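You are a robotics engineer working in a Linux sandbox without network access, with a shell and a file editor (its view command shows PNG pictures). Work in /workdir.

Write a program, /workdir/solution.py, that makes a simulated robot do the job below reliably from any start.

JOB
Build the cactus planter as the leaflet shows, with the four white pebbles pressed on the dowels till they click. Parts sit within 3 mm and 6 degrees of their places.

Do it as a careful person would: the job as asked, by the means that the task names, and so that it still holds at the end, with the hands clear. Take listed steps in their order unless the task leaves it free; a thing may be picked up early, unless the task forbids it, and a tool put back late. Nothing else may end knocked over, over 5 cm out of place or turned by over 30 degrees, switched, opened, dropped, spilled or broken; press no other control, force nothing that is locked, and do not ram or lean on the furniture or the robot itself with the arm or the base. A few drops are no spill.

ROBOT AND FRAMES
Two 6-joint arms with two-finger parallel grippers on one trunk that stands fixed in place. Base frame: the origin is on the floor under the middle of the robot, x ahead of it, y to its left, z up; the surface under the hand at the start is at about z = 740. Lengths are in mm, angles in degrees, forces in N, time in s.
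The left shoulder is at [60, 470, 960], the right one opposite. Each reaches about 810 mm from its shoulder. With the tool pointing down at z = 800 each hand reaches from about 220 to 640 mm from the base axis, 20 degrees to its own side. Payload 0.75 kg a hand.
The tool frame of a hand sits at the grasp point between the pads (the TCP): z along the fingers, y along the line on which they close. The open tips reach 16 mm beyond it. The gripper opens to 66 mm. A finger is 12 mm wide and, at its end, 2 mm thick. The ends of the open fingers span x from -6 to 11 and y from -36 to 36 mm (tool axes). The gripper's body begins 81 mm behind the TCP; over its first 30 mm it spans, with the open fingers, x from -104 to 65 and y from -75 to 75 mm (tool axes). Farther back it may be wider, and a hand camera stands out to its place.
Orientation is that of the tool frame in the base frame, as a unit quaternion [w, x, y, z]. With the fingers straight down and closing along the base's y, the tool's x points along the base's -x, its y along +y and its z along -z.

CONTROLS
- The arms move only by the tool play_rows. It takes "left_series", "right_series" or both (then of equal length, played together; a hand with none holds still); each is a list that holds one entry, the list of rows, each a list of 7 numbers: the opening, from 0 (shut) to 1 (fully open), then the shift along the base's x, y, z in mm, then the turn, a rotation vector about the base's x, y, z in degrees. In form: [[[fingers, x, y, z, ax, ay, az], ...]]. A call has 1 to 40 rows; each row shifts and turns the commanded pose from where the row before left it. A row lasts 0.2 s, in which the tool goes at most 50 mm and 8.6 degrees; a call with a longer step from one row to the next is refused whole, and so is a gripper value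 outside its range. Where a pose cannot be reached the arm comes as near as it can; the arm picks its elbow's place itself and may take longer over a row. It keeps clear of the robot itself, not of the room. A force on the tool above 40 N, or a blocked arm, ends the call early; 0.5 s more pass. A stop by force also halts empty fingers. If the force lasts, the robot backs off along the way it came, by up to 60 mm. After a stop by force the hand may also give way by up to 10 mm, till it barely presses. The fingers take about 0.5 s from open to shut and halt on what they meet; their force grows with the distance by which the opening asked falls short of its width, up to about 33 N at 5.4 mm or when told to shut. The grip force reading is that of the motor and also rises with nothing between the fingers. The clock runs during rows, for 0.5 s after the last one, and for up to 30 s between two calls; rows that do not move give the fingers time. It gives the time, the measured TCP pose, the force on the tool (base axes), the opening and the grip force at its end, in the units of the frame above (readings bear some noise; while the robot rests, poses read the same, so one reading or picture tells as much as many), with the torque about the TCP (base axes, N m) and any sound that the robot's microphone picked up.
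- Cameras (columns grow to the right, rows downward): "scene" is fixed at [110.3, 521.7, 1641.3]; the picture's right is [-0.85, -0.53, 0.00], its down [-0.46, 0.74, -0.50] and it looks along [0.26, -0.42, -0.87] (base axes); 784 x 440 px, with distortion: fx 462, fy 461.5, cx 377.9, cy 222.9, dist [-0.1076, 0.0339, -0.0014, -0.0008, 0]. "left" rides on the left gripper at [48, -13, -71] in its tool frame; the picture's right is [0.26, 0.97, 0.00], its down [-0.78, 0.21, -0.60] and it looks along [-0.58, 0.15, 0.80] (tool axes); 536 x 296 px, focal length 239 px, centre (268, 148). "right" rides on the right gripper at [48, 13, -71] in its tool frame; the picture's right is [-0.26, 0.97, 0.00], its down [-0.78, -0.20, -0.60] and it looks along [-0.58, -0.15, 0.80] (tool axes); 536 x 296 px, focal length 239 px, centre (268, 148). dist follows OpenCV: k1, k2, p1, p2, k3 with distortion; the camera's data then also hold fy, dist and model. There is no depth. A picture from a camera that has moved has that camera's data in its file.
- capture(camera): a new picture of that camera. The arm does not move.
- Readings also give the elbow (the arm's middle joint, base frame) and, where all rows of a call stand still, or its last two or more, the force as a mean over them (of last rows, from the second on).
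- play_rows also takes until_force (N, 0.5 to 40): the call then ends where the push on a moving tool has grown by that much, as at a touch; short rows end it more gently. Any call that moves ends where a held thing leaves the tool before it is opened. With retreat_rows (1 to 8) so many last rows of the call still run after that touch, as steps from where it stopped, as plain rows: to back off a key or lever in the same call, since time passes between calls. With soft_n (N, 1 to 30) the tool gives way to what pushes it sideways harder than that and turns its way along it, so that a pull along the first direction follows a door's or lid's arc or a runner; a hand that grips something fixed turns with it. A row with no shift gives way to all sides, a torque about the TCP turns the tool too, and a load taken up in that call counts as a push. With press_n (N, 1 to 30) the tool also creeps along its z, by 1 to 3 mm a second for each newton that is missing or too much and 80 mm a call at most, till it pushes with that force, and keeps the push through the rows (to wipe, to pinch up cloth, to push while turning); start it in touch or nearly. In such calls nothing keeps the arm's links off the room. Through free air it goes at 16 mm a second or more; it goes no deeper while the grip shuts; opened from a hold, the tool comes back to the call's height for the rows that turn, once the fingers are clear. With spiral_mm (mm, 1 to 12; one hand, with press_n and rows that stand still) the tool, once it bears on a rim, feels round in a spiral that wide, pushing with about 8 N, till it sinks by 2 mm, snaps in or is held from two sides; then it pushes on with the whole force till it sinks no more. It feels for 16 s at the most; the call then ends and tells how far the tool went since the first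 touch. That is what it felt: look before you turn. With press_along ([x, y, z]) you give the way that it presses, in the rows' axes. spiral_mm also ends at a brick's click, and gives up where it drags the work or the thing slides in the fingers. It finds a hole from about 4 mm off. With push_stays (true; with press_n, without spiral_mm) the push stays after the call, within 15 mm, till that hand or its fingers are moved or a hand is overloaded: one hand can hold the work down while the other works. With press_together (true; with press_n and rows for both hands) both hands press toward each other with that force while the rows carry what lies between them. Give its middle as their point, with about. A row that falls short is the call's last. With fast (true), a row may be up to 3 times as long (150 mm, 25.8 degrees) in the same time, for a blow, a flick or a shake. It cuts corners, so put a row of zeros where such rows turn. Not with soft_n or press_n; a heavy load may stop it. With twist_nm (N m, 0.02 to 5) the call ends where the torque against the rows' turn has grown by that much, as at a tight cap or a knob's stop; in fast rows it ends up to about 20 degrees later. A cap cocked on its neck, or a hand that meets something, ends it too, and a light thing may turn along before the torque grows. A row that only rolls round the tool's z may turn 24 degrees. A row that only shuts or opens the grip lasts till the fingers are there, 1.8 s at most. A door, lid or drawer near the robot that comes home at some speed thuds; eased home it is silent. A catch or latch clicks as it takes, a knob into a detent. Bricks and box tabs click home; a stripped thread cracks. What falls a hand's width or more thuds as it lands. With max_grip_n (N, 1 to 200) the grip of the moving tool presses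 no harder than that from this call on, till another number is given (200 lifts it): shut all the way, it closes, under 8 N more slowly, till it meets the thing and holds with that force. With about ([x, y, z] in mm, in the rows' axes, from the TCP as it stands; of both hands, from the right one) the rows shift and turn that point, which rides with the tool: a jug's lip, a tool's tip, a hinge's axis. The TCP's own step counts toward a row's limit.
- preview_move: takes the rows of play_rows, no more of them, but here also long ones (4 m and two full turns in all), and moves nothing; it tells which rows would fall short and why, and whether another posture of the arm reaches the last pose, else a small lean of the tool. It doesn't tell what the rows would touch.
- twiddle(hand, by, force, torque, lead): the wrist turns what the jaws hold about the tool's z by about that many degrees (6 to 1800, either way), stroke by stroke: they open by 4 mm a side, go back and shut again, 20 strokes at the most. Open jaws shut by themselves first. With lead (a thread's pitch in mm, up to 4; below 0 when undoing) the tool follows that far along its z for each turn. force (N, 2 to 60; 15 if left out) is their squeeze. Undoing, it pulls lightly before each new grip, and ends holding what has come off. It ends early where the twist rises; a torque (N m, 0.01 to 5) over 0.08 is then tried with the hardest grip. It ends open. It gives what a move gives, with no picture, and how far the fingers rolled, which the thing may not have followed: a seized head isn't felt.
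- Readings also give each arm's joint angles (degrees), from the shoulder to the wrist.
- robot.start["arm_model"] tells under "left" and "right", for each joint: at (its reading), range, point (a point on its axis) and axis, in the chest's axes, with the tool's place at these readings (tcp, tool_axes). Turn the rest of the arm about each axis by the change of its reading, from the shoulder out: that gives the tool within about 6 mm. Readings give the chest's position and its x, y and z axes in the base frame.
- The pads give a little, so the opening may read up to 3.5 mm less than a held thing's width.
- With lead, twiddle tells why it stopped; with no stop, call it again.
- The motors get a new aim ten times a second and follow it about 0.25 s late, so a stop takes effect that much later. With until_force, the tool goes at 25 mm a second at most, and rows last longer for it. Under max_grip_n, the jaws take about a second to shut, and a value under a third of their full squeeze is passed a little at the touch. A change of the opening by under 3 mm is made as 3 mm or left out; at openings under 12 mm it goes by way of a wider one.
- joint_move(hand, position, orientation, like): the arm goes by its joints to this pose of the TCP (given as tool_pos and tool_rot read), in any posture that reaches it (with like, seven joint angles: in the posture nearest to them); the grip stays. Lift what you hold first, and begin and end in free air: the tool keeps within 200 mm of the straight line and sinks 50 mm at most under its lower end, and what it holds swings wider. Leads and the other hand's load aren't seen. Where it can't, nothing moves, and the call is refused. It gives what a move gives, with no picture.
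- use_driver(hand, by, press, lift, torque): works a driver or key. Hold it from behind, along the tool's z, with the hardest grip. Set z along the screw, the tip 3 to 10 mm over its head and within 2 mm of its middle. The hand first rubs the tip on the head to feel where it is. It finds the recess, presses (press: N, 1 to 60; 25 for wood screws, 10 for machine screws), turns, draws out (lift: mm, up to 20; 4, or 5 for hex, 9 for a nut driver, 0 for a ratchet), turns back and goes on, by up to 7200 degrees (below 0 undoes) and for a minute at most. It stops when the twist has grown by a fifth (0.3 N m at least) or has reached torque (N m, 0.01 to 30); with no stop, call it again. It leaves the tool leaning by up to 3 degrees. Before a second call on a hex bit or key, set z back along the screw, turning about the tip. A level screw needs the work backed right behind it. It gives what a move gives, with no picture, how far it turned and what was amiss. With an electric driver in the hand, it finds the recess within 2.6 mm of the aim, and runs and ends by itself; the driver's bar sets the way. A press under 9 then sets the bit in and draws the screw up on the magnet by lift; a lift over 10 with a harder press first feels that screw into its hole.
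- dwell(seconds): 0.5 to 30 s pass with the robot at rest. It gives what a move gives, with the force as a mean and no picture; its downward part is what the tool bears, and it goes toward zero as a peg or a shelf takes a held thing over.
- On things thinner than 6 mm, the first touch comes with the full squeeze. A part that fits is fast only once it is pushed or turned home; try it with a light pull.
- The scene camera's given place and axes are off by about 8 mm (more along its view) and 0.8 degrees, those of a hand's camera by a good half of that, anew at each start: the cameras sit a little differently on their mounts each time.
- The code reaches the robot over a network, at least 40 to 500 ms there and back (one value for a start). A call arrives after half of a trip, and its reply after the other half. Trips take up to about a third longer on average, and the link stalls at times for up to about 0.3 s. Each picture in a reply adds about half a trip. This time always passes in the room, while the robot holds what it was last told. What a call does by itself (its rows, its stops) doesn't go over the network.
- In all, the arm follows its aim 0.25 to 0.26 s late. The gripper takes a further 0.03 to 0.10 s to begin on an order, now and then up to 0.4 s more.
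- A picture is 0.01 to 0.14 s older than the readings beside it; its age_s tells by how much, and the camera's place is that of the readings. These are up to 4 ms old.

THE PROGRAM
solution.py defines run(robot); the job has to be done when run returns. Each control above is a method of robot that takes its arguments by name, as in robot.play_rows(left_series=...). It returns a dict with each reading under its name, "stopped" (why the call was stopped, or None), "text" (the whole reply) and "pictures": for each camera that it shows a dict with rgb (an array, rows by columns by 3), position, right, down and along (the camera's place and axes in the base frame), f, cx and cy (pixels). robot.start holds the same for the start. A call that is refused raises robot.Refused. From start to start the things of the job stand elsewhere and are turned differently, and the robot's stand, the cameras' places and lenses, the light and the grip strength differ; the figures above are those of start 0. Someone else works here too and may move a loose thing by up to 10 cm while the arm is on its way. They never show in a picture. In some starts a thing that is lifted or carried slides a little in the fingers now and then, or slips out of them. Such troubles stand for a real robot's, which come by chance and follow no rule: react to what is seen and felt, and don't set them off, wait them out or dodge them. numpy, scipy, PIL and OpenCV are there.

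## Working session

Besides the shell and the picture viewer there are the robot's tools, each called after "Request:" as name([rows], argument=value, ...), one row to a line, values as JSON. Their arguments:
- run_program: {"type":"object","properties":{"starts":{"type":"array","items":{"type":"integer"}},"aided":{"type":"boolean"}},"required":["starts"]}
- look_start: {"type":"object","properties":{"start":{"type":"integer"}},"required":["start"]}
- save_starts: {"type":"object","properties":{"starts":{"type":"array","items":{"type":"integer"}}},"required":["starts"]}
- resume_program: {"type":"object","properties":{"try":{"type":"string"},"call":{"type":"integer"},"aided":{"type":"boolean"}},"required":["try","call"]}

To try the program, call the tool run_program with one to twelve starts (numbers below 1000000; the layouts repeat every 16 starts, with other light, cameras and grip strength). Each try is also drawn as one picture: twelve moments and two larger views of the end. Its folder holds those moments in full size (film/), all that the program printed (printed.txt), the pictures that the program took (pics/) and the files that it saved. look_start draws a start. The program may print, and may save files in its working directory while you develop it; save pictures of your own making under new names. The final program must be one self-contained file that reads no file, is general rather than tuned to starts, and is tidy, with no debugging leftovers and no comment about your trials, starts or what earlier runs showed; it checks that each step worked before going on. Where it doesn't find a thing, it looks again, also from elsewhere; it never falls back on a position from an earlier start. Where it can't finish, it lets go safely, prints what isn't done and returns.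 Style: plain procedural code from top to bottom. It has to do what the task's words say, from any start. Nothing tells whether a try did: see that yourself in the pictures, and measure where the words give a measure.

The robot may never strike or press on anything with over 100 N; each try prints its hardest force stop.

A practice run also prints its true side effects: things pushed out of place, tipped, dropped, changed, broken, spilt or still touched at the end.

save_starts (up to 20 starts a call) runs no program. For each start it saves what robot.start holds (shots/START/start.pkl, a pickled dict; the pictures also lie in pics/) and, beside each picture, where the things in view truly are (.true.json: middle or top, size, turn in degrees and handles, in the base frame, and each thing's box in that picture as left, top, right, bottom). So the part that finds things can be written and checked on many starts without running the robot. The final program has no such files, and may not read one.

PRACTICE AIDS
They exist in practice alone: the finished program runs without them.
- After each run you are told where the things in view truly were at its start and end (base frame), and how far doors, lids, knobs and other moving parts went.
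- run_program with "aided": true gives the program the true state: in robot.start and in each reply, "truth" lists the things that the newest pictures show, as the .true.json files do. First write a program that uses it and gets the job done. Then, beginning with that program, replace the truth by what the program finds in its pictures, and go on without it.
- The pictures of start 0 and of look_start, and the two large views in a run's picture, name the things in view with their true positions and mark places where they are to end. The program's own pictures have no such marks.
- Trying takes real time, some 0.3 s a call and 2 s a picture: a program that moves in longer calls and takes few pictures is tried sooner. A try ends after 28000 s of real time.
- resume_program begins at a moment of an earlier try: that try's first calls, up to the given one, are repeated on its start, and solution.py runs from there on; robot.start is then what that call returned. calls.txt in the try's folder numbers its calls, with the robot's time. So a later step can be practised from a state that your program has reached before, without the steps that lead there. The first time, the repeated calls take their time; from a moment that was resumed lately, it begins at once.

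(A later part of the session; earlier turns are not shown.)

```bash
cd /workdir && ls && wc -l src/*.py && cat build.sh
```

```text
__pycache__
ba0.py
boxfit.py
build.sh
dev.py
devlog.py
evalfind.py
geo0.py
kin0.py
labels.py
pics
planter.py
plot.py
runs
shapefit.py
shots
solution.py
src
start0
survey_opt.py
t.py
tail_survey.py
trk0.py
v
  141 src/p1_geometry.py
  120 src/p2_shapes.py
   86 src/p3_motion.py
  350 src/p4_vision.py
  229 src/p5_find.py
  926 total
#!/bin/bash
# build.sh            -> planter.py only
# build.sh final      -> solution.py = planter.py
# build.sh TAIL.py    -> solution.py = planter.py + tail
cd /workdir
cat src/p[0-9]*.py > planter.py
if [ "$1" = final ]; then cp planter.py solution.py
elif [ -n "$1" ]; then cat planter.py "$1" > solution.py; fi
```

```bash
cd /workdir && cat src/p1_geometry.py src/p2_shapes.py src/p3_motion.py
```

```text
"""Builds the cactus planter: slats over the dowels, pebbles, gravel bed, cacti.

The hand cameras first survey the table. These pictures calibrate both arms and show
where the parts lie. Each part is then looked at from nearby, taken, put in its place
and checked. Lengths are in mm, angles in radians, poses are 4 x 4 matrices.
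"""
from copy import copy
from types import SimpleNamespace

import cv2
import numpy as np
from scipy.spatial import ConvexHull
from scipy.spatial.transform import Rotation

cv2.setNumThreads(1)

DEG = np.pi / 180
TABLE = 740.0
HANDS = ("left", "right")
SIDE = {"left": -1, "right": 1}
UP = np.array([0.0, 0.0, 1.0])


class Trouble(Exception):
    """A step did not work out."""


# ---------------------------------------------------------------- poses

def turn(axis, angle):
    """The pose that turns about x, y or z (axis 0, 1 or 2); angle may be an array."""
    angle = np.asarray(angle, float)
    out = np.tile(np.eye(4), angle.shape + (1, 1))
    i, j = (axis + 1) % 3, (axis + 2) % 3
    out[..., i, i] = out[..., j, j] = np.cos(angle)
    out[..., j, i] = np.sin(angle)
    out[..., i, j] = -np.sin(angle)
    return out


def shift(x=0.0, y=0.0, z=0.0):
    out = np.eye(4)
    out[:3, 3] = x, y, z
    return out


def nudge(step):
    """The pose given by a rotation vector and a shift."""
    out = shift(*step[3:])
    out[:3, :3] = cv2.Rodrigues(np.array(step[:3], float))[0]
    return out


def pose_from(axes, place):
    out = shift(*place)
    out[:3, :3] = Rotation.from_matrix(axes).as_matrix()
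    return out


def step_of(pose):
    """The inverse of nudge."""
    return np.r_[Rotation.from_matrix(pose[:3, :3]).as_rotvec(), pose[:3, 3]]


def inverse(pose):
    return np.linalg.inv(pose)


def apply(pose, points):
    return np.asarray(points, float) @ pose[:3, :3].T + pose[:3, 3]


def length(vectors):
    return np.linalg.norm(vectors, axis=-1)


def yaw_of(pose):
    return np.arctan2(pose[1, 0], pose[0, 0])


def lean_of(pose):
    """The angle between the pose's z axis and the vertical."""
    return np.arccos(np.clip(pose[2, 2], -1, 1))


def flat_pose(x, y, z, yaw):
    return shift(x, y, z) @ turn(2, yaw)


# ---------------------------------------------------------------- the arms

ELBOW_AHEAD = 59.55
WRIST_TO_TCP = 199.7
TOOL_DOWN = turn(1, np.pi)
JOINT_LOW = np.array([-170, -100, 17, -150, 12, -168]) * DEG
JOINT_HIGH = np.array([170, 68.5, 160, 150, 120, 168]) * DEG
PAD_X = 3.0
TIP_Z = 16.0
FULL_OPENING = 66.0


def stated_build(hand):
    """An arm's geometry as its readings assume it; mount is the camera's pose in the tool frame."""
    side = SIDE[hand]
    axes = np.array([[-0.2564 * side, 0.9666, 0.0], [-0.7757, -0.2060 * side, -0.5967],
                     [-0.5768, -0.1528 * side, 0.8025]])
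    return SimpleNamespace(side=side, shoulder=shift(60, -470 * side, 960), upper=300.0, fore=300.0,
                           offsets=np.zeros(6), mount=pose_from(axes.T, (48.15, 12.85 * side, -71.15)))


def arm_links(build, joints):
    """The frames after each of the six joints."""
    angles = np.moveaxis(joints + build.offsets, -1, 0)
    links = [build.shoulder @ turn(2, build.side * angles[0])]
    links.append(links[-1] @ turn(1, angles[1]))
    links.append(links[-1] @ shift(ELBOW_AHEAD, 0, build.upper) @ turn(1, angles[2] - np.pi / 2))
    links.append(links[-1] @ shift(build.fore) @ turn(0, build.side * angles[3]))
    links.append(links[-1] @ turn(1, angles[4]))
    links.append(links[-1] @ turn(0, build.side * angles[5]))
    return links


def tool_at(build, joints):
    return arm_links(build, joints)[-1] @ shift(WRIST_TO_TCP) @ turn(1, np.pi / 2)


def joints_for(build, tool):
    """Joint readings for one or many tool poses; a pose out of reach gives a straight arm."""
    tool = inverse(build.shoulder) @ tool
    wrist = tool[..., :3, 3] - WRIST_TO_TCP * tool[..., :3, 2]
    heading = np.arctan2(wrist[..., 1], wrist[..., 0])
    rise = np.arctan2(wrist[..., 2], length(wrist[..., :2]))
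    span, upper, fore = length(wrist), np.hypot(ELBOW_AHEAD, build.upper), build.fore
    over = np.arccos(np.clip((upper**2 + span**2 - fore**2) / (2 * upper * span), -1, 1))
    under = np.arccos(np.clip((fore**2 + span**2 - upper**2) / (2 * fore * span), -1, 1))
    lift = np.arctan2(build.upper, ELBOW_AHEAD) - rise - over
    rest = turn(1, rise - under) @ turn(2, -heading) @ tool @ turn(1, -np.pi / 2)
    return np.stack([build.side * heading, lift, np.pi / 2 + under - rise - lift,
                     build.side * np.arctan2(rest[..., 1, 0], -rest[..., 2, 0]),
                     np.arccos(np.clip(rest[..., 0, 0], -1, 1)),
                     build.side * np.arctan2(rest[..., 0, 1], rest[..., 0, 2])], -1) - build.offsets


# ---------------------------------------------------------------- shapes

PLATE = 17.0
SLAT = 13.0
DOWEL_TOP = 67.0
DOWELS = np.array([[83.0, 38.0], [83.0, -38.0], [-83.0, 38.0], [-83.0, -38.0]])
BED = (140.0, 50.0, 52.0)
HOLE_PITCH = 46.0
STEM = 16.0
PEBBLE = 20.0


def solid(corners, colour):
    """A convex piece: its face planes, and points along its edges with the faces that meet there."""
    corners = np.array(corners, float)
    hull = ConvexHull(corners)
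    normals = hull.equations[:, :3]
    points, ways, faces = [], [], []
    for i, triangle in enumerate(hull.simplices):
        for k, j in enumerate(hull.neighbors[i]):
            if j > i and normals[i] @ normals[j] < 0.99999:
                start, end = corners[np.delete(triangle, k)]
                count = int(np.ceil(length(end - start) / 4))
                points += [start + (end - start) * (n + 0.5) / count for n in range(count)]
                ways += [(end - start) / count] * count
                faces += [normals[[i, j]]] * count
    centre = (corners.max(0) + corners.min(0)) / 2
    return SimpleNamespace(colour=colour, corners=corners[hull.vertices], centre=centre,
                           radius=length(corners - centre).max(),
                           planes=np.unique(hull.equations.round(5), axis=0),
                           points=np.array(points), ways=np.array(ways), faces=np.array(faces))


def circle(count):
    angles = np.arange(count) * 2 * np.pi / count
    return np.c_[np.cos(angles), np.sin(angles), np.zeros(count)]


def block(size, colour, at=(0, 0, 0)):
    signs = np.array([[x, y, z] for x in (-1, 1) for y in (-1, 1) for z in (-1, 1)])
    return solid(signs * np.array(size) / 2 + at, colour)


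def turned(profile, colour, at=(0, 0, 0), oval=1.0, count=16):
    """A piece as from a lathe, given by pairs of height and radius."""
    rings = [circle(count) * [radius, radius * oval, 0] + height * UP for height, radius in profile]
    return solid(np.vstack(rings) + at, colour)


def hole(x, y, z, radius=4.4):
    """The rim of a hole in a level face."""
    rim = circle(16) * radius
    return SimpleNamespace(colour="hole", corners=rim + [x, y, z], centre=np.array([x, y, z], float),
                           radius=radius, planes=None, points=rim + [x, y, z],
                           ways=np.cross(UP, rim) * np.pi / 8, faces=np.tile([UP, -UP], (16, 1, 1)))


def slat_shape(size, colour):
    return [block((size, 22, SLAT), colour)] + [
        hole(end * (size / 2 - 12), 0, face * SLAT / 2) for end in (-1, 1) for face in (-1, 1)]


def cactus_shape(width, depth, height, colour, flower=None):
    outline = [(-1, 0.45), (-0.9, 0.66), (-0.7, 0.85), (-0.4, 0.97), (0, 1), (0.4, 0.93),
               (0.7, 0.74), (0.9, 0.47), (1, 0.18)]
    body = turned([(z * height / 2, r * width / 2) for z, r in outline], colour, oval=depth / width)
    pieces = [body, turned([(-STEM, 3.8), (0, 3.8)], "wood", at=(0, 0, -height / 2), count=12)]
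    if flower:
        pieces.append(turned([(0, 5), (2.5, 7)], flower, at=(0, 0, height / 2), count=12))
    return pieces


SHAPES = {
    "slat board": [block((260, 240, 8), "blue")],
    "cactus board": [block((230, 210, 8), "blue"), block((200, 30, 18), "rail", at=(0, 74, 13))],
    "base": [block((196, 106, PLATE - 2.6), "orange", at=(0, 0, 1.3))] + [
        turned([(PLATE, 4), (DOWEL_TOP - 1.5, 4), (DOWEL_TOP, 3)], "wood", at=(x, y, -PLATE / 2), count=12)
        for x, y in DOWELS],
    "long slat": slat_shape(190, "dark"),
    "short slat": slat_shape(100, "red"),
    "pebble": [turned([(-10, 8.6), (-7, 10.8), (-3, 11.8), (3, 11.8), (7, 10.8), (10, 8.6)], "white"),
               hole(0, 0, -PEBBLE / 2, 4.3)],
    "bed": [block(BED, "grey")] + [hole(n * HOLE_PITCH, 0, BED[2] / 2) for n in (-1, 0, 1)],
    "round cactus": cactus_shape(31, 29, 32, "lime", "pink"),
    "tall cactus": cactus_shape(24, 21, 55, "green"),
    "flat cactus": cactus_shape(33, 18, 44, "teal", "yellow"),
}
CORNERS = {kind: np.vstack([piece.corners for piece in pieces]) for kind, pieces in SHAPES.items()}


def finger_shape(side):
    """One finger of the shut gripper, from rows of z and the spans in x and y there."""
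    rows = [(15.5, (-1.5, 7.5), (0, 2.6)), (-17, (-11, 15), (2.2, 15.5)), (-36, (-20, 19.5), (5.5, 22.5)),
            (-48, (-24, 27), (6, 28)), (-85, (-20, 20), (5, 25))]
    return [solid([[x, side * y, z] for z, xs, ys in pair for x in xs for y in ys], "black")
            for pair in zip(rows, rows[1:])]


COLOURS = sorted({piece.colour for pieces in SHAPES.values() for piece in pieces})
FINGERS = {side: finger_shape(side) for side in (-1, 1)}


def hit_distances(piece, pose, eye, rays, swell=0.0):
    """How many ray lengths from the eye each ray enters the piece; infinite where it misses."""
    out = np.full(len(rays), np.inf)
    towards = apply(pose, piece.centre) - eye
    along = rays @ towards
    near = towards @ towards - along**2 / (rays**2).sum(1) < (piece.radius + 2 * abs(swell)) ** 2
    if piece.planes is None or not near.any():
        return out
    normals = piece.planes[:, :3] @ pose[:3, :3].T
    gaps = normals @ (eye - pose[:3, 3]) + piece.planes[:, 3] - swell
    rates = rays[near] @ normals.T + 1e-9
    crossings = -gaps / rates
    enter = np.where(rates < 0, crossings, -np.inf).max(1)
    leave = np.where(rates > 0, crossings, np.inf).min(1)
    out[near] = np.where((enter < leave) & (leave > 0), enter, np.inf)
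    return out


# ---------------------------------------------------------------- moving

FRICTION = np.array([0.33, 0.85, 0.6, 0.25, 0.2, 0.3]) * DEG
SHAKE = np.outer([1.7, -1.55, 1.4, -1.25, 1.1, -1.0, 0.9, -0.8, 0], FRICTION * [1, 1, -1, 1, 1, 1])
PARKED = np.array([-18, -14, 107, 0, 87, -18]) * DEG


def new_arm(hand):
    """joints are as read, aim is what the motors were last told, order the opening last asked for."""
    return SimpleNamespace(hand=hand, stated=stated_build(hand), true=stated_build(hand), joints=None, aim=None,
                           trim=np.zeros(6), order=FULL_OPENING, opening=FULL_OPENING, held=None)


def tool_of(arm):
    return tool_at(arm.true, arm.joints)


def note(world, reply):
    for hand, arm in world.arms.items():
        axes = Rotation.from_quat(np.roll(reply[hand + "_tool_rot"], -1)).as_matrix()
        arm.joints = joints_for(arm.stated, pose_from(axes, reply[hand + "_tool_pos"]))
        arm.opening = reply[hand + "_gripper_width"]
    return reply


def aim_for(arm, joints):
    """The aim at which these joints rest in the middle of their friction, against gravity."""
    sag = np.zeros(np.shape(joints))
    sag[..., 1] = -0.65 - 1.25 * np.sin(joints[..., 1])
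    sag[..., 2] = -0.57
    sag[..., 3] = 0.45 * np.sin(joints[..., 3])
    sag[..., 4] = -0.3 * np.sin(joints[..., 1] + joints[..., 2] + joints[..., 4])
    return joints + sag * DEG + arm.trim


def play(world, arm, aims, **options):
    """Sends the motors through these aims, one a row, and returns the last reply."""
    rows = []
    for aim in aims:
        before, after = tool_at(arm.stated, np.array([arm.aim, aim]))
        move = after[:3, 3] - before[:3, 3]
        spin = step_of(after @ inverse(before))[:3] / DEG
        parts = int(max(length(move) / 49, length(spin) / 8.4)) + 1
        rows += [np.r_[arm.order / FULL_OPENING, move / parts, spin / parts].tolist()] * parts
        arm.aim = aim
    for first in range(0, len(rows), 40):
        series = {arm.hand + "_series": [rows[first:first + 40]]}
        reply = note(world, world.robot.play_rows(**series, **options))
        if reply["stopped"]:
            arm.aim = aim_for(arm, arm.joints)
            break
    return reply


def anchor(world, arm, joints):
    """Goes to these joints by an absolute move, after which the aim is known exactly."""
    aim = aim_for(arm, joints)
    tool = tool_at(arm.stated, aim)
    note(world, world.robot.joint_move(
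        hand=arm.hand, position=tool[:3, 3].tolist(),
        orientation=np.roll(Rotation.from_matrix(tool[:3, :3]).as_quat(), 1).tolist(),
        like=np.insert(aim / DEG, 2, 0).tolist()))
    arm.aim = aim


def densely(waypoints, count=12):
    return np.vstack([waypoints[0]] + [np.linspace(a, b, count + 1)[1:] for a, b in zip(waypoints, waypoints[1:])])


def glide(world, arm, waypoints, pace=36.0, **options):
    """Goes through joint waypoints at pace mm a row, pushing each joint through its friction."""
    path = densely([arm.joints, *waypoints])
    tools = tool_at(arm.stated, path)
    shifts = length(np.diff(tools[:, :3, 3], axis=0))
    turns = length(np.diff(tools[:, :3, :3], axis=0).reshape(-1, 9)) / np.sqrt(2)
    effort = np.r_[0, np.cumsum(np.maximum(shifts, turns / DEG * 4.7) / pace + 1e-9)]
    count = int(effort[-1]) + 3
    speeds = np.minimum(2.5, np.minimum(np.arange(count) + 1, count - np.arange(count)))
    marks = np.r_[0, np.cumsum(speeds)] / speeds.sum() * effort[-1]
    stops = np.column_stack([np.interp(marks, effort, angles) for angles in path.T])
    steps = np.diff(stops, axis=0)
    push = np.tanh(steps / speeds[:, None] * speeds.sum() / (0.05 * DEG)) * FRICTION
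    aims = aim_for(arm, stops[1:]) + push
    return play(world, arm, [*aims, aims[-1], aims[-1] - push[-1]], **options)
```

```bash
cd /workdir && cat src/p4_vision.py
```

```text
# ---------------------------------------------------------------- what is known

ARM_DOUBT = np.r_[np.array([1.0, 0.6, 0.8, 2.4, 1.5, 2.0]) * DEG,  # joint offsets
                  np.full(3, 0.4 * DEG), 4, 4, 4,  # camera mount
                  np.full(3, 0.25 * DEG), 3, 3, 2,  # shoulder
                  1, 1]  # upper arm and forearm
VIEW_DOUBT = np.r_[np.full(3, 0.06 * DEG), np.full(3, 0.25)]


def new_world(robot):
    """spread is the covariance of the calibration of both arms and of the pose of every thing."""
    world = SimpleNamespace(robot=robot, arms={hand: new_arm(hand) for hand in HANDS}, things=[],
                            spread=np.diag(np.r_[ARM_DOUBT, ARM_DOUBT, np.ones(6 * 24)] ** 2))
    for i, arm in enumerate(world.arms.values()):
        arm.slot = slice(20 * i, 20 * i + 20)
    note(world, robot.start)
    return world


def doubts(across, height, lean, yaw):
    """Standard deviations of a pose, from mm and degrees."""
    return np.array([lean * DEG, lean * DEG, yaw * DEG, across, across, height])


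def loosen(world, thing, doubt):
    """Forgets how well the thing's pose was known."""
    world.spread[thing.slot, :] = world.spread[:, thing.slot] = 0
    world.spread[thing.slot, thing.slot] = np.diag(doubt**2)


def add_thing(world, kind, pose, doubt):
    """A thing's pose is given in the frame of its holder: the room, an arm's tool or another thing."""
    first = min(set(range(40, len(world.spread), 6)) - {thing.slot.start for thing in world.things})
    thing = SimpleNamespace(kind=kind, pose=pose, holder=None, slot=slice(first, first + 6))
    world.things.append(thing)
    loosen(world, thing, doubt)
    return thing


def holder_frame(thing, view=None):
    if thing.holder is None:
        return np.eye(4)
    if not hasattr(thing.holder, "hand"):
        return pose_of(thing.holder, view)
    if view is not None and view.arm is thing.holder:
        return tool_at(view.arm.true, view.joints)
    return tool_of(thing.holder)


def pose_of(thing, view=None):
    return holder_frame(thing, view) @ thing.pose


# ---------------------------------------------------------------- pictures

def new_view(arm, picture):
    camera = pose_from(np.array([picture[way] for way in ("right", "down", "along")]).T, picture["position"])
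    return SimpleNamespace(arm=arm, joints=joints_for(arm.stated, camera @ inverse(arm.stated.mount)),
                           opening=arm.opening, rgb=np.ascontiguousarray(picture["rgb"], np.uint8),
                           focus=picture["f"], middle=np.array([picture["cx"], picture["cy"]]) - 0.5)


def camera_of(view):
    return tool_at(view.arm.true, view.joints) @ view.arm.true.mount


def pixels_of(view, camera, points):
    """Where points show in the picture; those behind the camera fall far outside it."""
    seen = (points - camera[:3, 3]) @ camera[:3, :3]
    pixels = seen[..., :2] / np.maximum(seen[..., 2:], 1) * view.focus + view.middle
    return np.where(seen[..., 2:] > 15, pixels, -1e4)


def pixel_rays(view, camera, stride):
    rows, columns = np.mgrid[0:view.rgb.shape[0]:stride, 0:view.rgb.shape[1]:stride]
    pixels = np.c_[columns.ravel(), rows.ravel()] + (stride - 1) / 2
    return np.c_[(pixels - view.middle) / view.focus, np.ones(len(pixels))] @ camera[:3, :3].T, rows.shape


def sample(image, pixels):
    """The image's values at an array of pixels with two leading axes; 0 outside it."""
    pixels = np.clip(pixels, -100, 2000).astype(np.float32)
    return cv2.remap(image, pixels[..., 0], pixels[..., 1], cv2.INTER_LINEAR)


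def mask_fingers(view, margin=1.0):
    """view.clear becomes 1 where the fingers leave the picture free."""
    rays, shape = pixel_rays(view, view.arm.true.mount, 4)
    clear = np.ones(len(rays), np.float32)
    for side, pieces in FINGERS.items():
        for piece in pieces:
            hits = hit_distances(piece, shift(y=side * view.opening / 2), view.arm.true.mount[:3, 3], rays, margin)
            clear[np.isfinite(hits)] = 0
    view.clear = cv2.resize(clear.reshape(shape), view.rgb.shape[1::-1])


# hue in degrees, its tolerance, and the least saturation
HUES = {"blue": (152, 32, 0.16), "orange": (-37, 17, 0.36), "red": (2, 17, 0.3), "pink": (29, 13, 0.35),
        "yellow": (-83, 12, 0.42), "lime": (-107, 12, 0.27), "green": (-127, 13, 0.24), "teal": (-151, 14, 0.22),
        "wood": (-60, 14, 0.31)}


def ramp(values, zero, one):
    return np.clip((values - zero) / (one - zero), 0, 1)


def table_colour(views):
    """The colour that the bare table has in one camera."""
    grid = np.stack(np.meshgrid(np.arange(320, 620, 8), np.arange(-500, 500, 8), [TABLE]), -1)[:, :, 0]
    colours = []
    for view in views:
        pixels = pixels_of(view, camera_of(view), grid)
        colours.append(sample(view.rgb, pixels)[sample(view.clear, pixels) > 0.99])
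    colours = np.concatenate(colours).astype(float) + 1
    warmth = colours[:, 0] / colours[:, 2]
    colours = colours[(warmth > 1.08) & (warmth < 1.7) & (colours[:, 1] > 90)]
    if len(colours) < 500:
        raise Trouble("the table is not to be seen")
    unclipped = colours[colours.max(1) < 250]
    return np.median(unclipped if len(unclipped) > 200 else colours, 0)


def paint(view):
    """view.maps tells for each colour how much each pixel looks like it, from 0 to 255."""
    smooth = cv2.GaussianBlur(view.rgb.astype(np.float32), (0, 0), 0.7)
    red, green, blue = cv2.split(np.log(smooth / view.arm.table_colour.astype(np.float32) + 0.04))
    across, upward = red - green + 0.09, blue - green - 0.17
    hue, saturation = np.degrees(np.arctan2(upward, across)), np.hypot(across, upward)
    light = np.maximum(red, np.maximum(green, blue - 0.17))
    maps = {name: ramp(abs((hue - middle + 180) % 360 - 180), 1.3 * width, 0.7 * width)
            * ramp(saturation, 0.8 * least, 1.2 * least) for name, (middle, width, least) in HUES.items()}
    maps["blue"] *= ramp(light, -1.1, -0.7)
    maps["dark"] = np.maximum(ramp(light, -0.45, -0.75) * (1 - maps["orange"]), maps["red"])
    maps["white"] = ramp(saturation, 0.18, 0.09) * ramp(light, -0.6, -0.3)
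    table = ramp(np.hypot(red - green, blue - green), 0.12, 0.06) * ramp(light, -0.8, -0.5)
    maps["pebble"] = 0.4 * maps["white"] + 0.6 * ramp(blue, -0.4, 0.6)
    maps["bare"] = np.maximum(table, ramp(smooth[..., 1], 235, 248))
    grain = cv2.GaussianBlur(abs(green - cv2.medianBlur(green, 5)), (0, 0), 4)
    maps["gravel"] = ramp(grain, 0.006, 0.018) * ramp(cv2.GaussianBlur(saturation, (0, 0), 3), 0.3, 0.22) \
        * ramp(cv2.GaussianBlur(light, (0, 0), 3), -0.7, -0.4)
    view.maps = {name: (values * 255).astype(np.uint8) for name, values in maps.items()}


# ---------------------------------------------------------------- fitting outlines

def hidden(world, view, eye, points):
    """Which points lie behind a known thing."""
    out = np.zeros(len(points), bool)
    for thing in world.things:
        pose = pose_of(thing, view)
        for piece in SHAPES[thing.kind]:
            out |= hit_distances(piece, pose, eye, points - eye, -0.3) < 0.995
    return out


def outline(world, view, things):
    """Visible points on the outlines of the things, with the outward direction in the picture."""
    camera = camera_of(view)
    eye = camera[:3, 3]
    parts = []
    for number, thing in enumerate(things):
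        pose = pose_of(thing, view)
        local_eye = apply(inverse(pose), eye)
        for piece in SHAPES[thing.kind]:
            facing = np.einsum("nij,nj->ni", piece.faces, local_eye - piece.points) > 0
            rim = facing[:, 0] != facing[:, 1]
            points, ways = piece.points[rim], piece.ways[rim]
            outward = np.cross(ways, points - local_eye)
            outward *= np.sign(((points - piece.centre) * outward).sum(1))[:, None]
            parts.append((np.full(len(points), number), np.full(len(points), COLOURS.index(piece.colour)), points,
                          apply(pose, points), ways @ pose[:3, :3].T, outward @ pose[:3, :3].T))
    owner, colour, local, points, ways, outward = map(np.concatenate, zip(*parts))
    pixels = pixels_of(view, camera, points)
    keep = sample(view.clear, pixels[None])[0] > 0.5
    keep[keep] = ~hidden(world, view, eye, points[keep])
    normals = (outward @ camera[:3, :3])[:, :2]
    span = np.minimum(length(pixels_of(view, camera, points + ways) - pixels), 20)
    scale = view.focus / length(points - eye)
    return SimpleNamespace(owner=owner[keep], colour=colour[keep], local=local[keep], pixels=pixels[keep],
                           normals=normals[keep] / length(normals[keep])[:, None], span=span[keep], scale=scale[keep])


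def find_edges(world, view, things, reach):
    """Looks up to reach pixels to both sides of each outline point for the true edge.

    Far searches go by where the piece's colour ends, near ones by the sharpest change there."""
    edges = outline(world, view, things)
    rows = np.arange(len(edges.owner))
    edges.off, edges.trust = np.zeros(len(rows)), np.zeros(len(rows))
    if not len(rows):
        return edges
    stride, width = max(0.5, reach / 12), 5
    steps = int(reach / stride) + width + 1
    offsets = np.arange(-steps, steps + 1) * stride
    inner = slice(width, -width)
    lines = edges.pixels[:, None] + edges.normals[:, None] * offsets[:, None]
    beside = edges.normals[:, None, ::-1] * [1, -1]
    colours = sum(sample(view.rgb, lines + beside * k).astype(np.float32) for k in (-1, 0, 1)) / 3
    change = (np.roll(colours, -1, 1) - np.roll(colours, 1, 1))[:, inner]
    contrast = length(change)
    ends = np.zeros(contrast.shape, np.float32)
    for index in np.unique(edges.colour):
        name, own = COLOURS[index], edges.colour == index
        if name == "hole":
            contrast[own] = np.maximum(change[own].sum(2), 0) / np.sqrt(3)
        if name in view.maps:
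            step = np.r_[np.ones(width), 0, -np.ones(width)][None] / width / 255
            ends[own] = cv2.filter2D(sample(view.maps[name], lines[own]), cv2.CV_32F, step)[:, inner]
        else:
            ends[own] = np.minimum(contrast[own] / 40, 1)
    clear = cv2.erode(sample(view.clear, lines), np.ones((1, 7)))[:, inner] > 0.6
    signal = ends if reach > 4 else contrast
    peaks = (signal >= np.roll(signal, 1, 1)) & (signal >= np.roll(signal, -1, 1)) & clear
    peaks[:, [0, -1]] = False
    strength = peaks * (ends if reach > 4 else contrast * np.clip(ends + 0.2, 0, 1))
    best = np.clip((strength * np.exp(-0.5 * (offsets[inner] / reach) ** 2)).argmax(1), 1, signal.shape[1] - 2)
    low, peak, high = (signal[rows, best + k] for k in (-1, 0, 1))
    edges.off = offsets[inner][best] + stride * np.clip((high - low) / (4 * peak - 2 * low - 2 * high + 1e-3), -1, 1)
    edges.trust = ramp(strength[rows, best], *((0.2, 0.6) if reach > 4 else (1.5, 7)))
    edges.span *= clear[:, clear.shape[1] // 2]
    return edges


def twists(frame, origin):
    """How turns about and shifts along a frame's axes move a body, as seen at the origin."""
    axes = frame[:3, :3]
    return np.block([[axes, np.zeros((3, 3))], [np.cross(axes.T, origin - frame[:3, 3]).T, axes]])


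def influence(world, view, thing, origin):
    """How each unknown, and last the view's own error, moves the thing against the camera."""
    arm = view.arm
    out = np.zeros((6, len(world.spread) + 6))
    out[:, -6:] = twists(camera_of(view), origin)
    own = out[:, arm.slot]
    own[:, 6:12] = -out[:, -6:]
    while True:
        frame = holder_frame(thing, view).copy()
        frame[:3, 3] = pose_of(thing, view)[:3, 3]
        out[:, thing.slot] = twists(frame, origin)
        if thing.holder is None or hasattr(thing.holder, "hand"):
            break
        thing = thing.holder
    if thing.holder is arm:
        out[:, -6:] = 0
        return out
    links = arm_links(arm.true, view.joints)
    for joint, (link, axis) in enumerate(zip(links, (2, 1, 1, 0, 1, 0))):
        own[:, joint] = -twists(link, origin)[:, axis] * (1 if axis == 1 else arm.true.side)
    own[:, 12:18] = -twists(arm.true.shoulder, origin)
    own[3:, 18:] = -np.c_[links[1][:3, 2], links[2][:3, 0]]
    return out


def misfits(view, camera, pose, edges, rows):
    """How far outline points lie outside their edges, and how that grows as the thing moves."""
    points = apply(pose, edges.local[rows])
    seen = (points - camera[:3, 3]) @ camera[:3, :3]
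    normals = edges.normals[rows]
    slopes = seen[:, :2] / seen[:, 2:]
    errors = ((slopes * view.focus + view.middle - edges.pixels[rows]) * normals).sum(1) - edges.off[rows]
    pull = (np.c_[normals, -(normals * slopes).sum(1)] * view.focus / seen[:, 2:]) @ camera[:3, :3].T
    return errors, np.c_[np.cross(points - pose[:3, 3], pull), pull]


def without_last_six(matrix, vector, doubt):
    """Normal equations with the last six unknowns, of this doubt, solved out."""
    gain = np.linalg.solve(matrix[-6:, -6:] + np.diag(doubt**-2.0), matrix[-6:, :-6]).T
    return matrix[:-6, :-6] - gain @ matrix[-6:, :-6], vector[:-6] - gain @ vector[-6:]


def view_equations(world, view, things, edges, blur):
    camera = camera_of(view)
    size = len(world.spread) + 6
    matrix, vector = np.zeros((size, size)), np.zeros(size)
    for number, thing in enumerate(things):
        rows = (edges.owner == number) & (edges.trust > 0)
        if rows.sum() < 4:
            continue
        pose = pose_of(thing, view)
        errors, slopes = misfits(view, camera, pose, edges, rows)
        weights = edges.trust[rows] * np.minimum(edges.span[rows] / 3, 1) / (1 + (errors / (1.6 * blur)) ** 2) ** 2 / blur**2
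        slopes = np.c_[slopes, slopes]
        shape_doubt = np.r_[np.full(3, 0.1 / length(CORNERS[thing.kind]).max()), np.full(3, 0.1)]
        small, side = without_last_six(slopes.T @ (slopes * weights[:, None]), slopes.T @ (weights * errors), shape_doubt)
        moves = influence(world, view, thing, pose[:3, 3])
        matrix += moves.T @ small @ moves
        vector += moves.T @ side
    return without_last_six(matrix, vector, VIEW_DOUBT)


def take_step(world, step):
    for arm in world.arms.values():
        build, change = arm.true, step[arm.slot]
        build.offsets = build.offsets + change[:6]
        build.mount = build.mount @ nudge(change[6:12])
        build.shoulder = build.shoulder @ nudge(change[12:18])
        build.upper += change[18]
        build.fore += change[19]
    for thing in world.things:
        place = thing.pose[:3, 3] + step[thing.slot][3:]
        thing.pose = nudge(step[thing.slot]) @ thing.pose
        thing.pose[:3, 3] = place


def adjust(world, views, things, reaches, learn=True):
    """Fits the calibration and the things' poses to the edges in the views, from coarse to fine."""
    prior = np.linalg.inv(world.spread)
    total = np.zeros(len(prior))
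    for reach in reaches:
        found = [find_edges(world, view, things, reach) for view in views]
        for blur in (reach / 2, reach / 3):
            matrix, vector = prior.copy(), prior @ total
            for view, edges in zip(views, found):
                more_matrix, more_vector = view_equations(world, view, things, edges, blur)
                matrix += more_matrix
                vector += more_vector
            step = -np.linalg.solve(matrix, vector)
            take_step(world, step)
            total += step
    if learn:
        spread = np.linalg.inv(matrix)
        world.spread = (spread + spread.T) / 2


def support(world, views, thing):
    """The length, in pixels, of the thing's visible outline, and the share of it that lies on edges."""
    seen = matched = 0.0
    for view in views:
        edges = find_edges(world, view, [thing], 2.5)
        seen += edges.span.sum()
        matched += (edges.span * edges.trust * ramp(abs(edges.off) / np.maximum(1, 0.7 * edges.scale), 1.6, 0.6)).sum()
    return seen, matched / max(seen, 1)


def snapshot(world):
    return (world.spread.copy(), [(arm, copy(arm.true)) for arm in world.arms.values()],
            [(thing, thing.pose, thing.holder) for thing in world.things])


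def restore(world, saved):
    spread, builds, things = saved
    world.spread = spread.copy()
    world.things = [thing for thing, _, _ in things]
    for arm, build in builds:
        arm.true = copy(build)
    for thing, pose, holder in things:
        thing.pose, thing.holder = pose, holder
```

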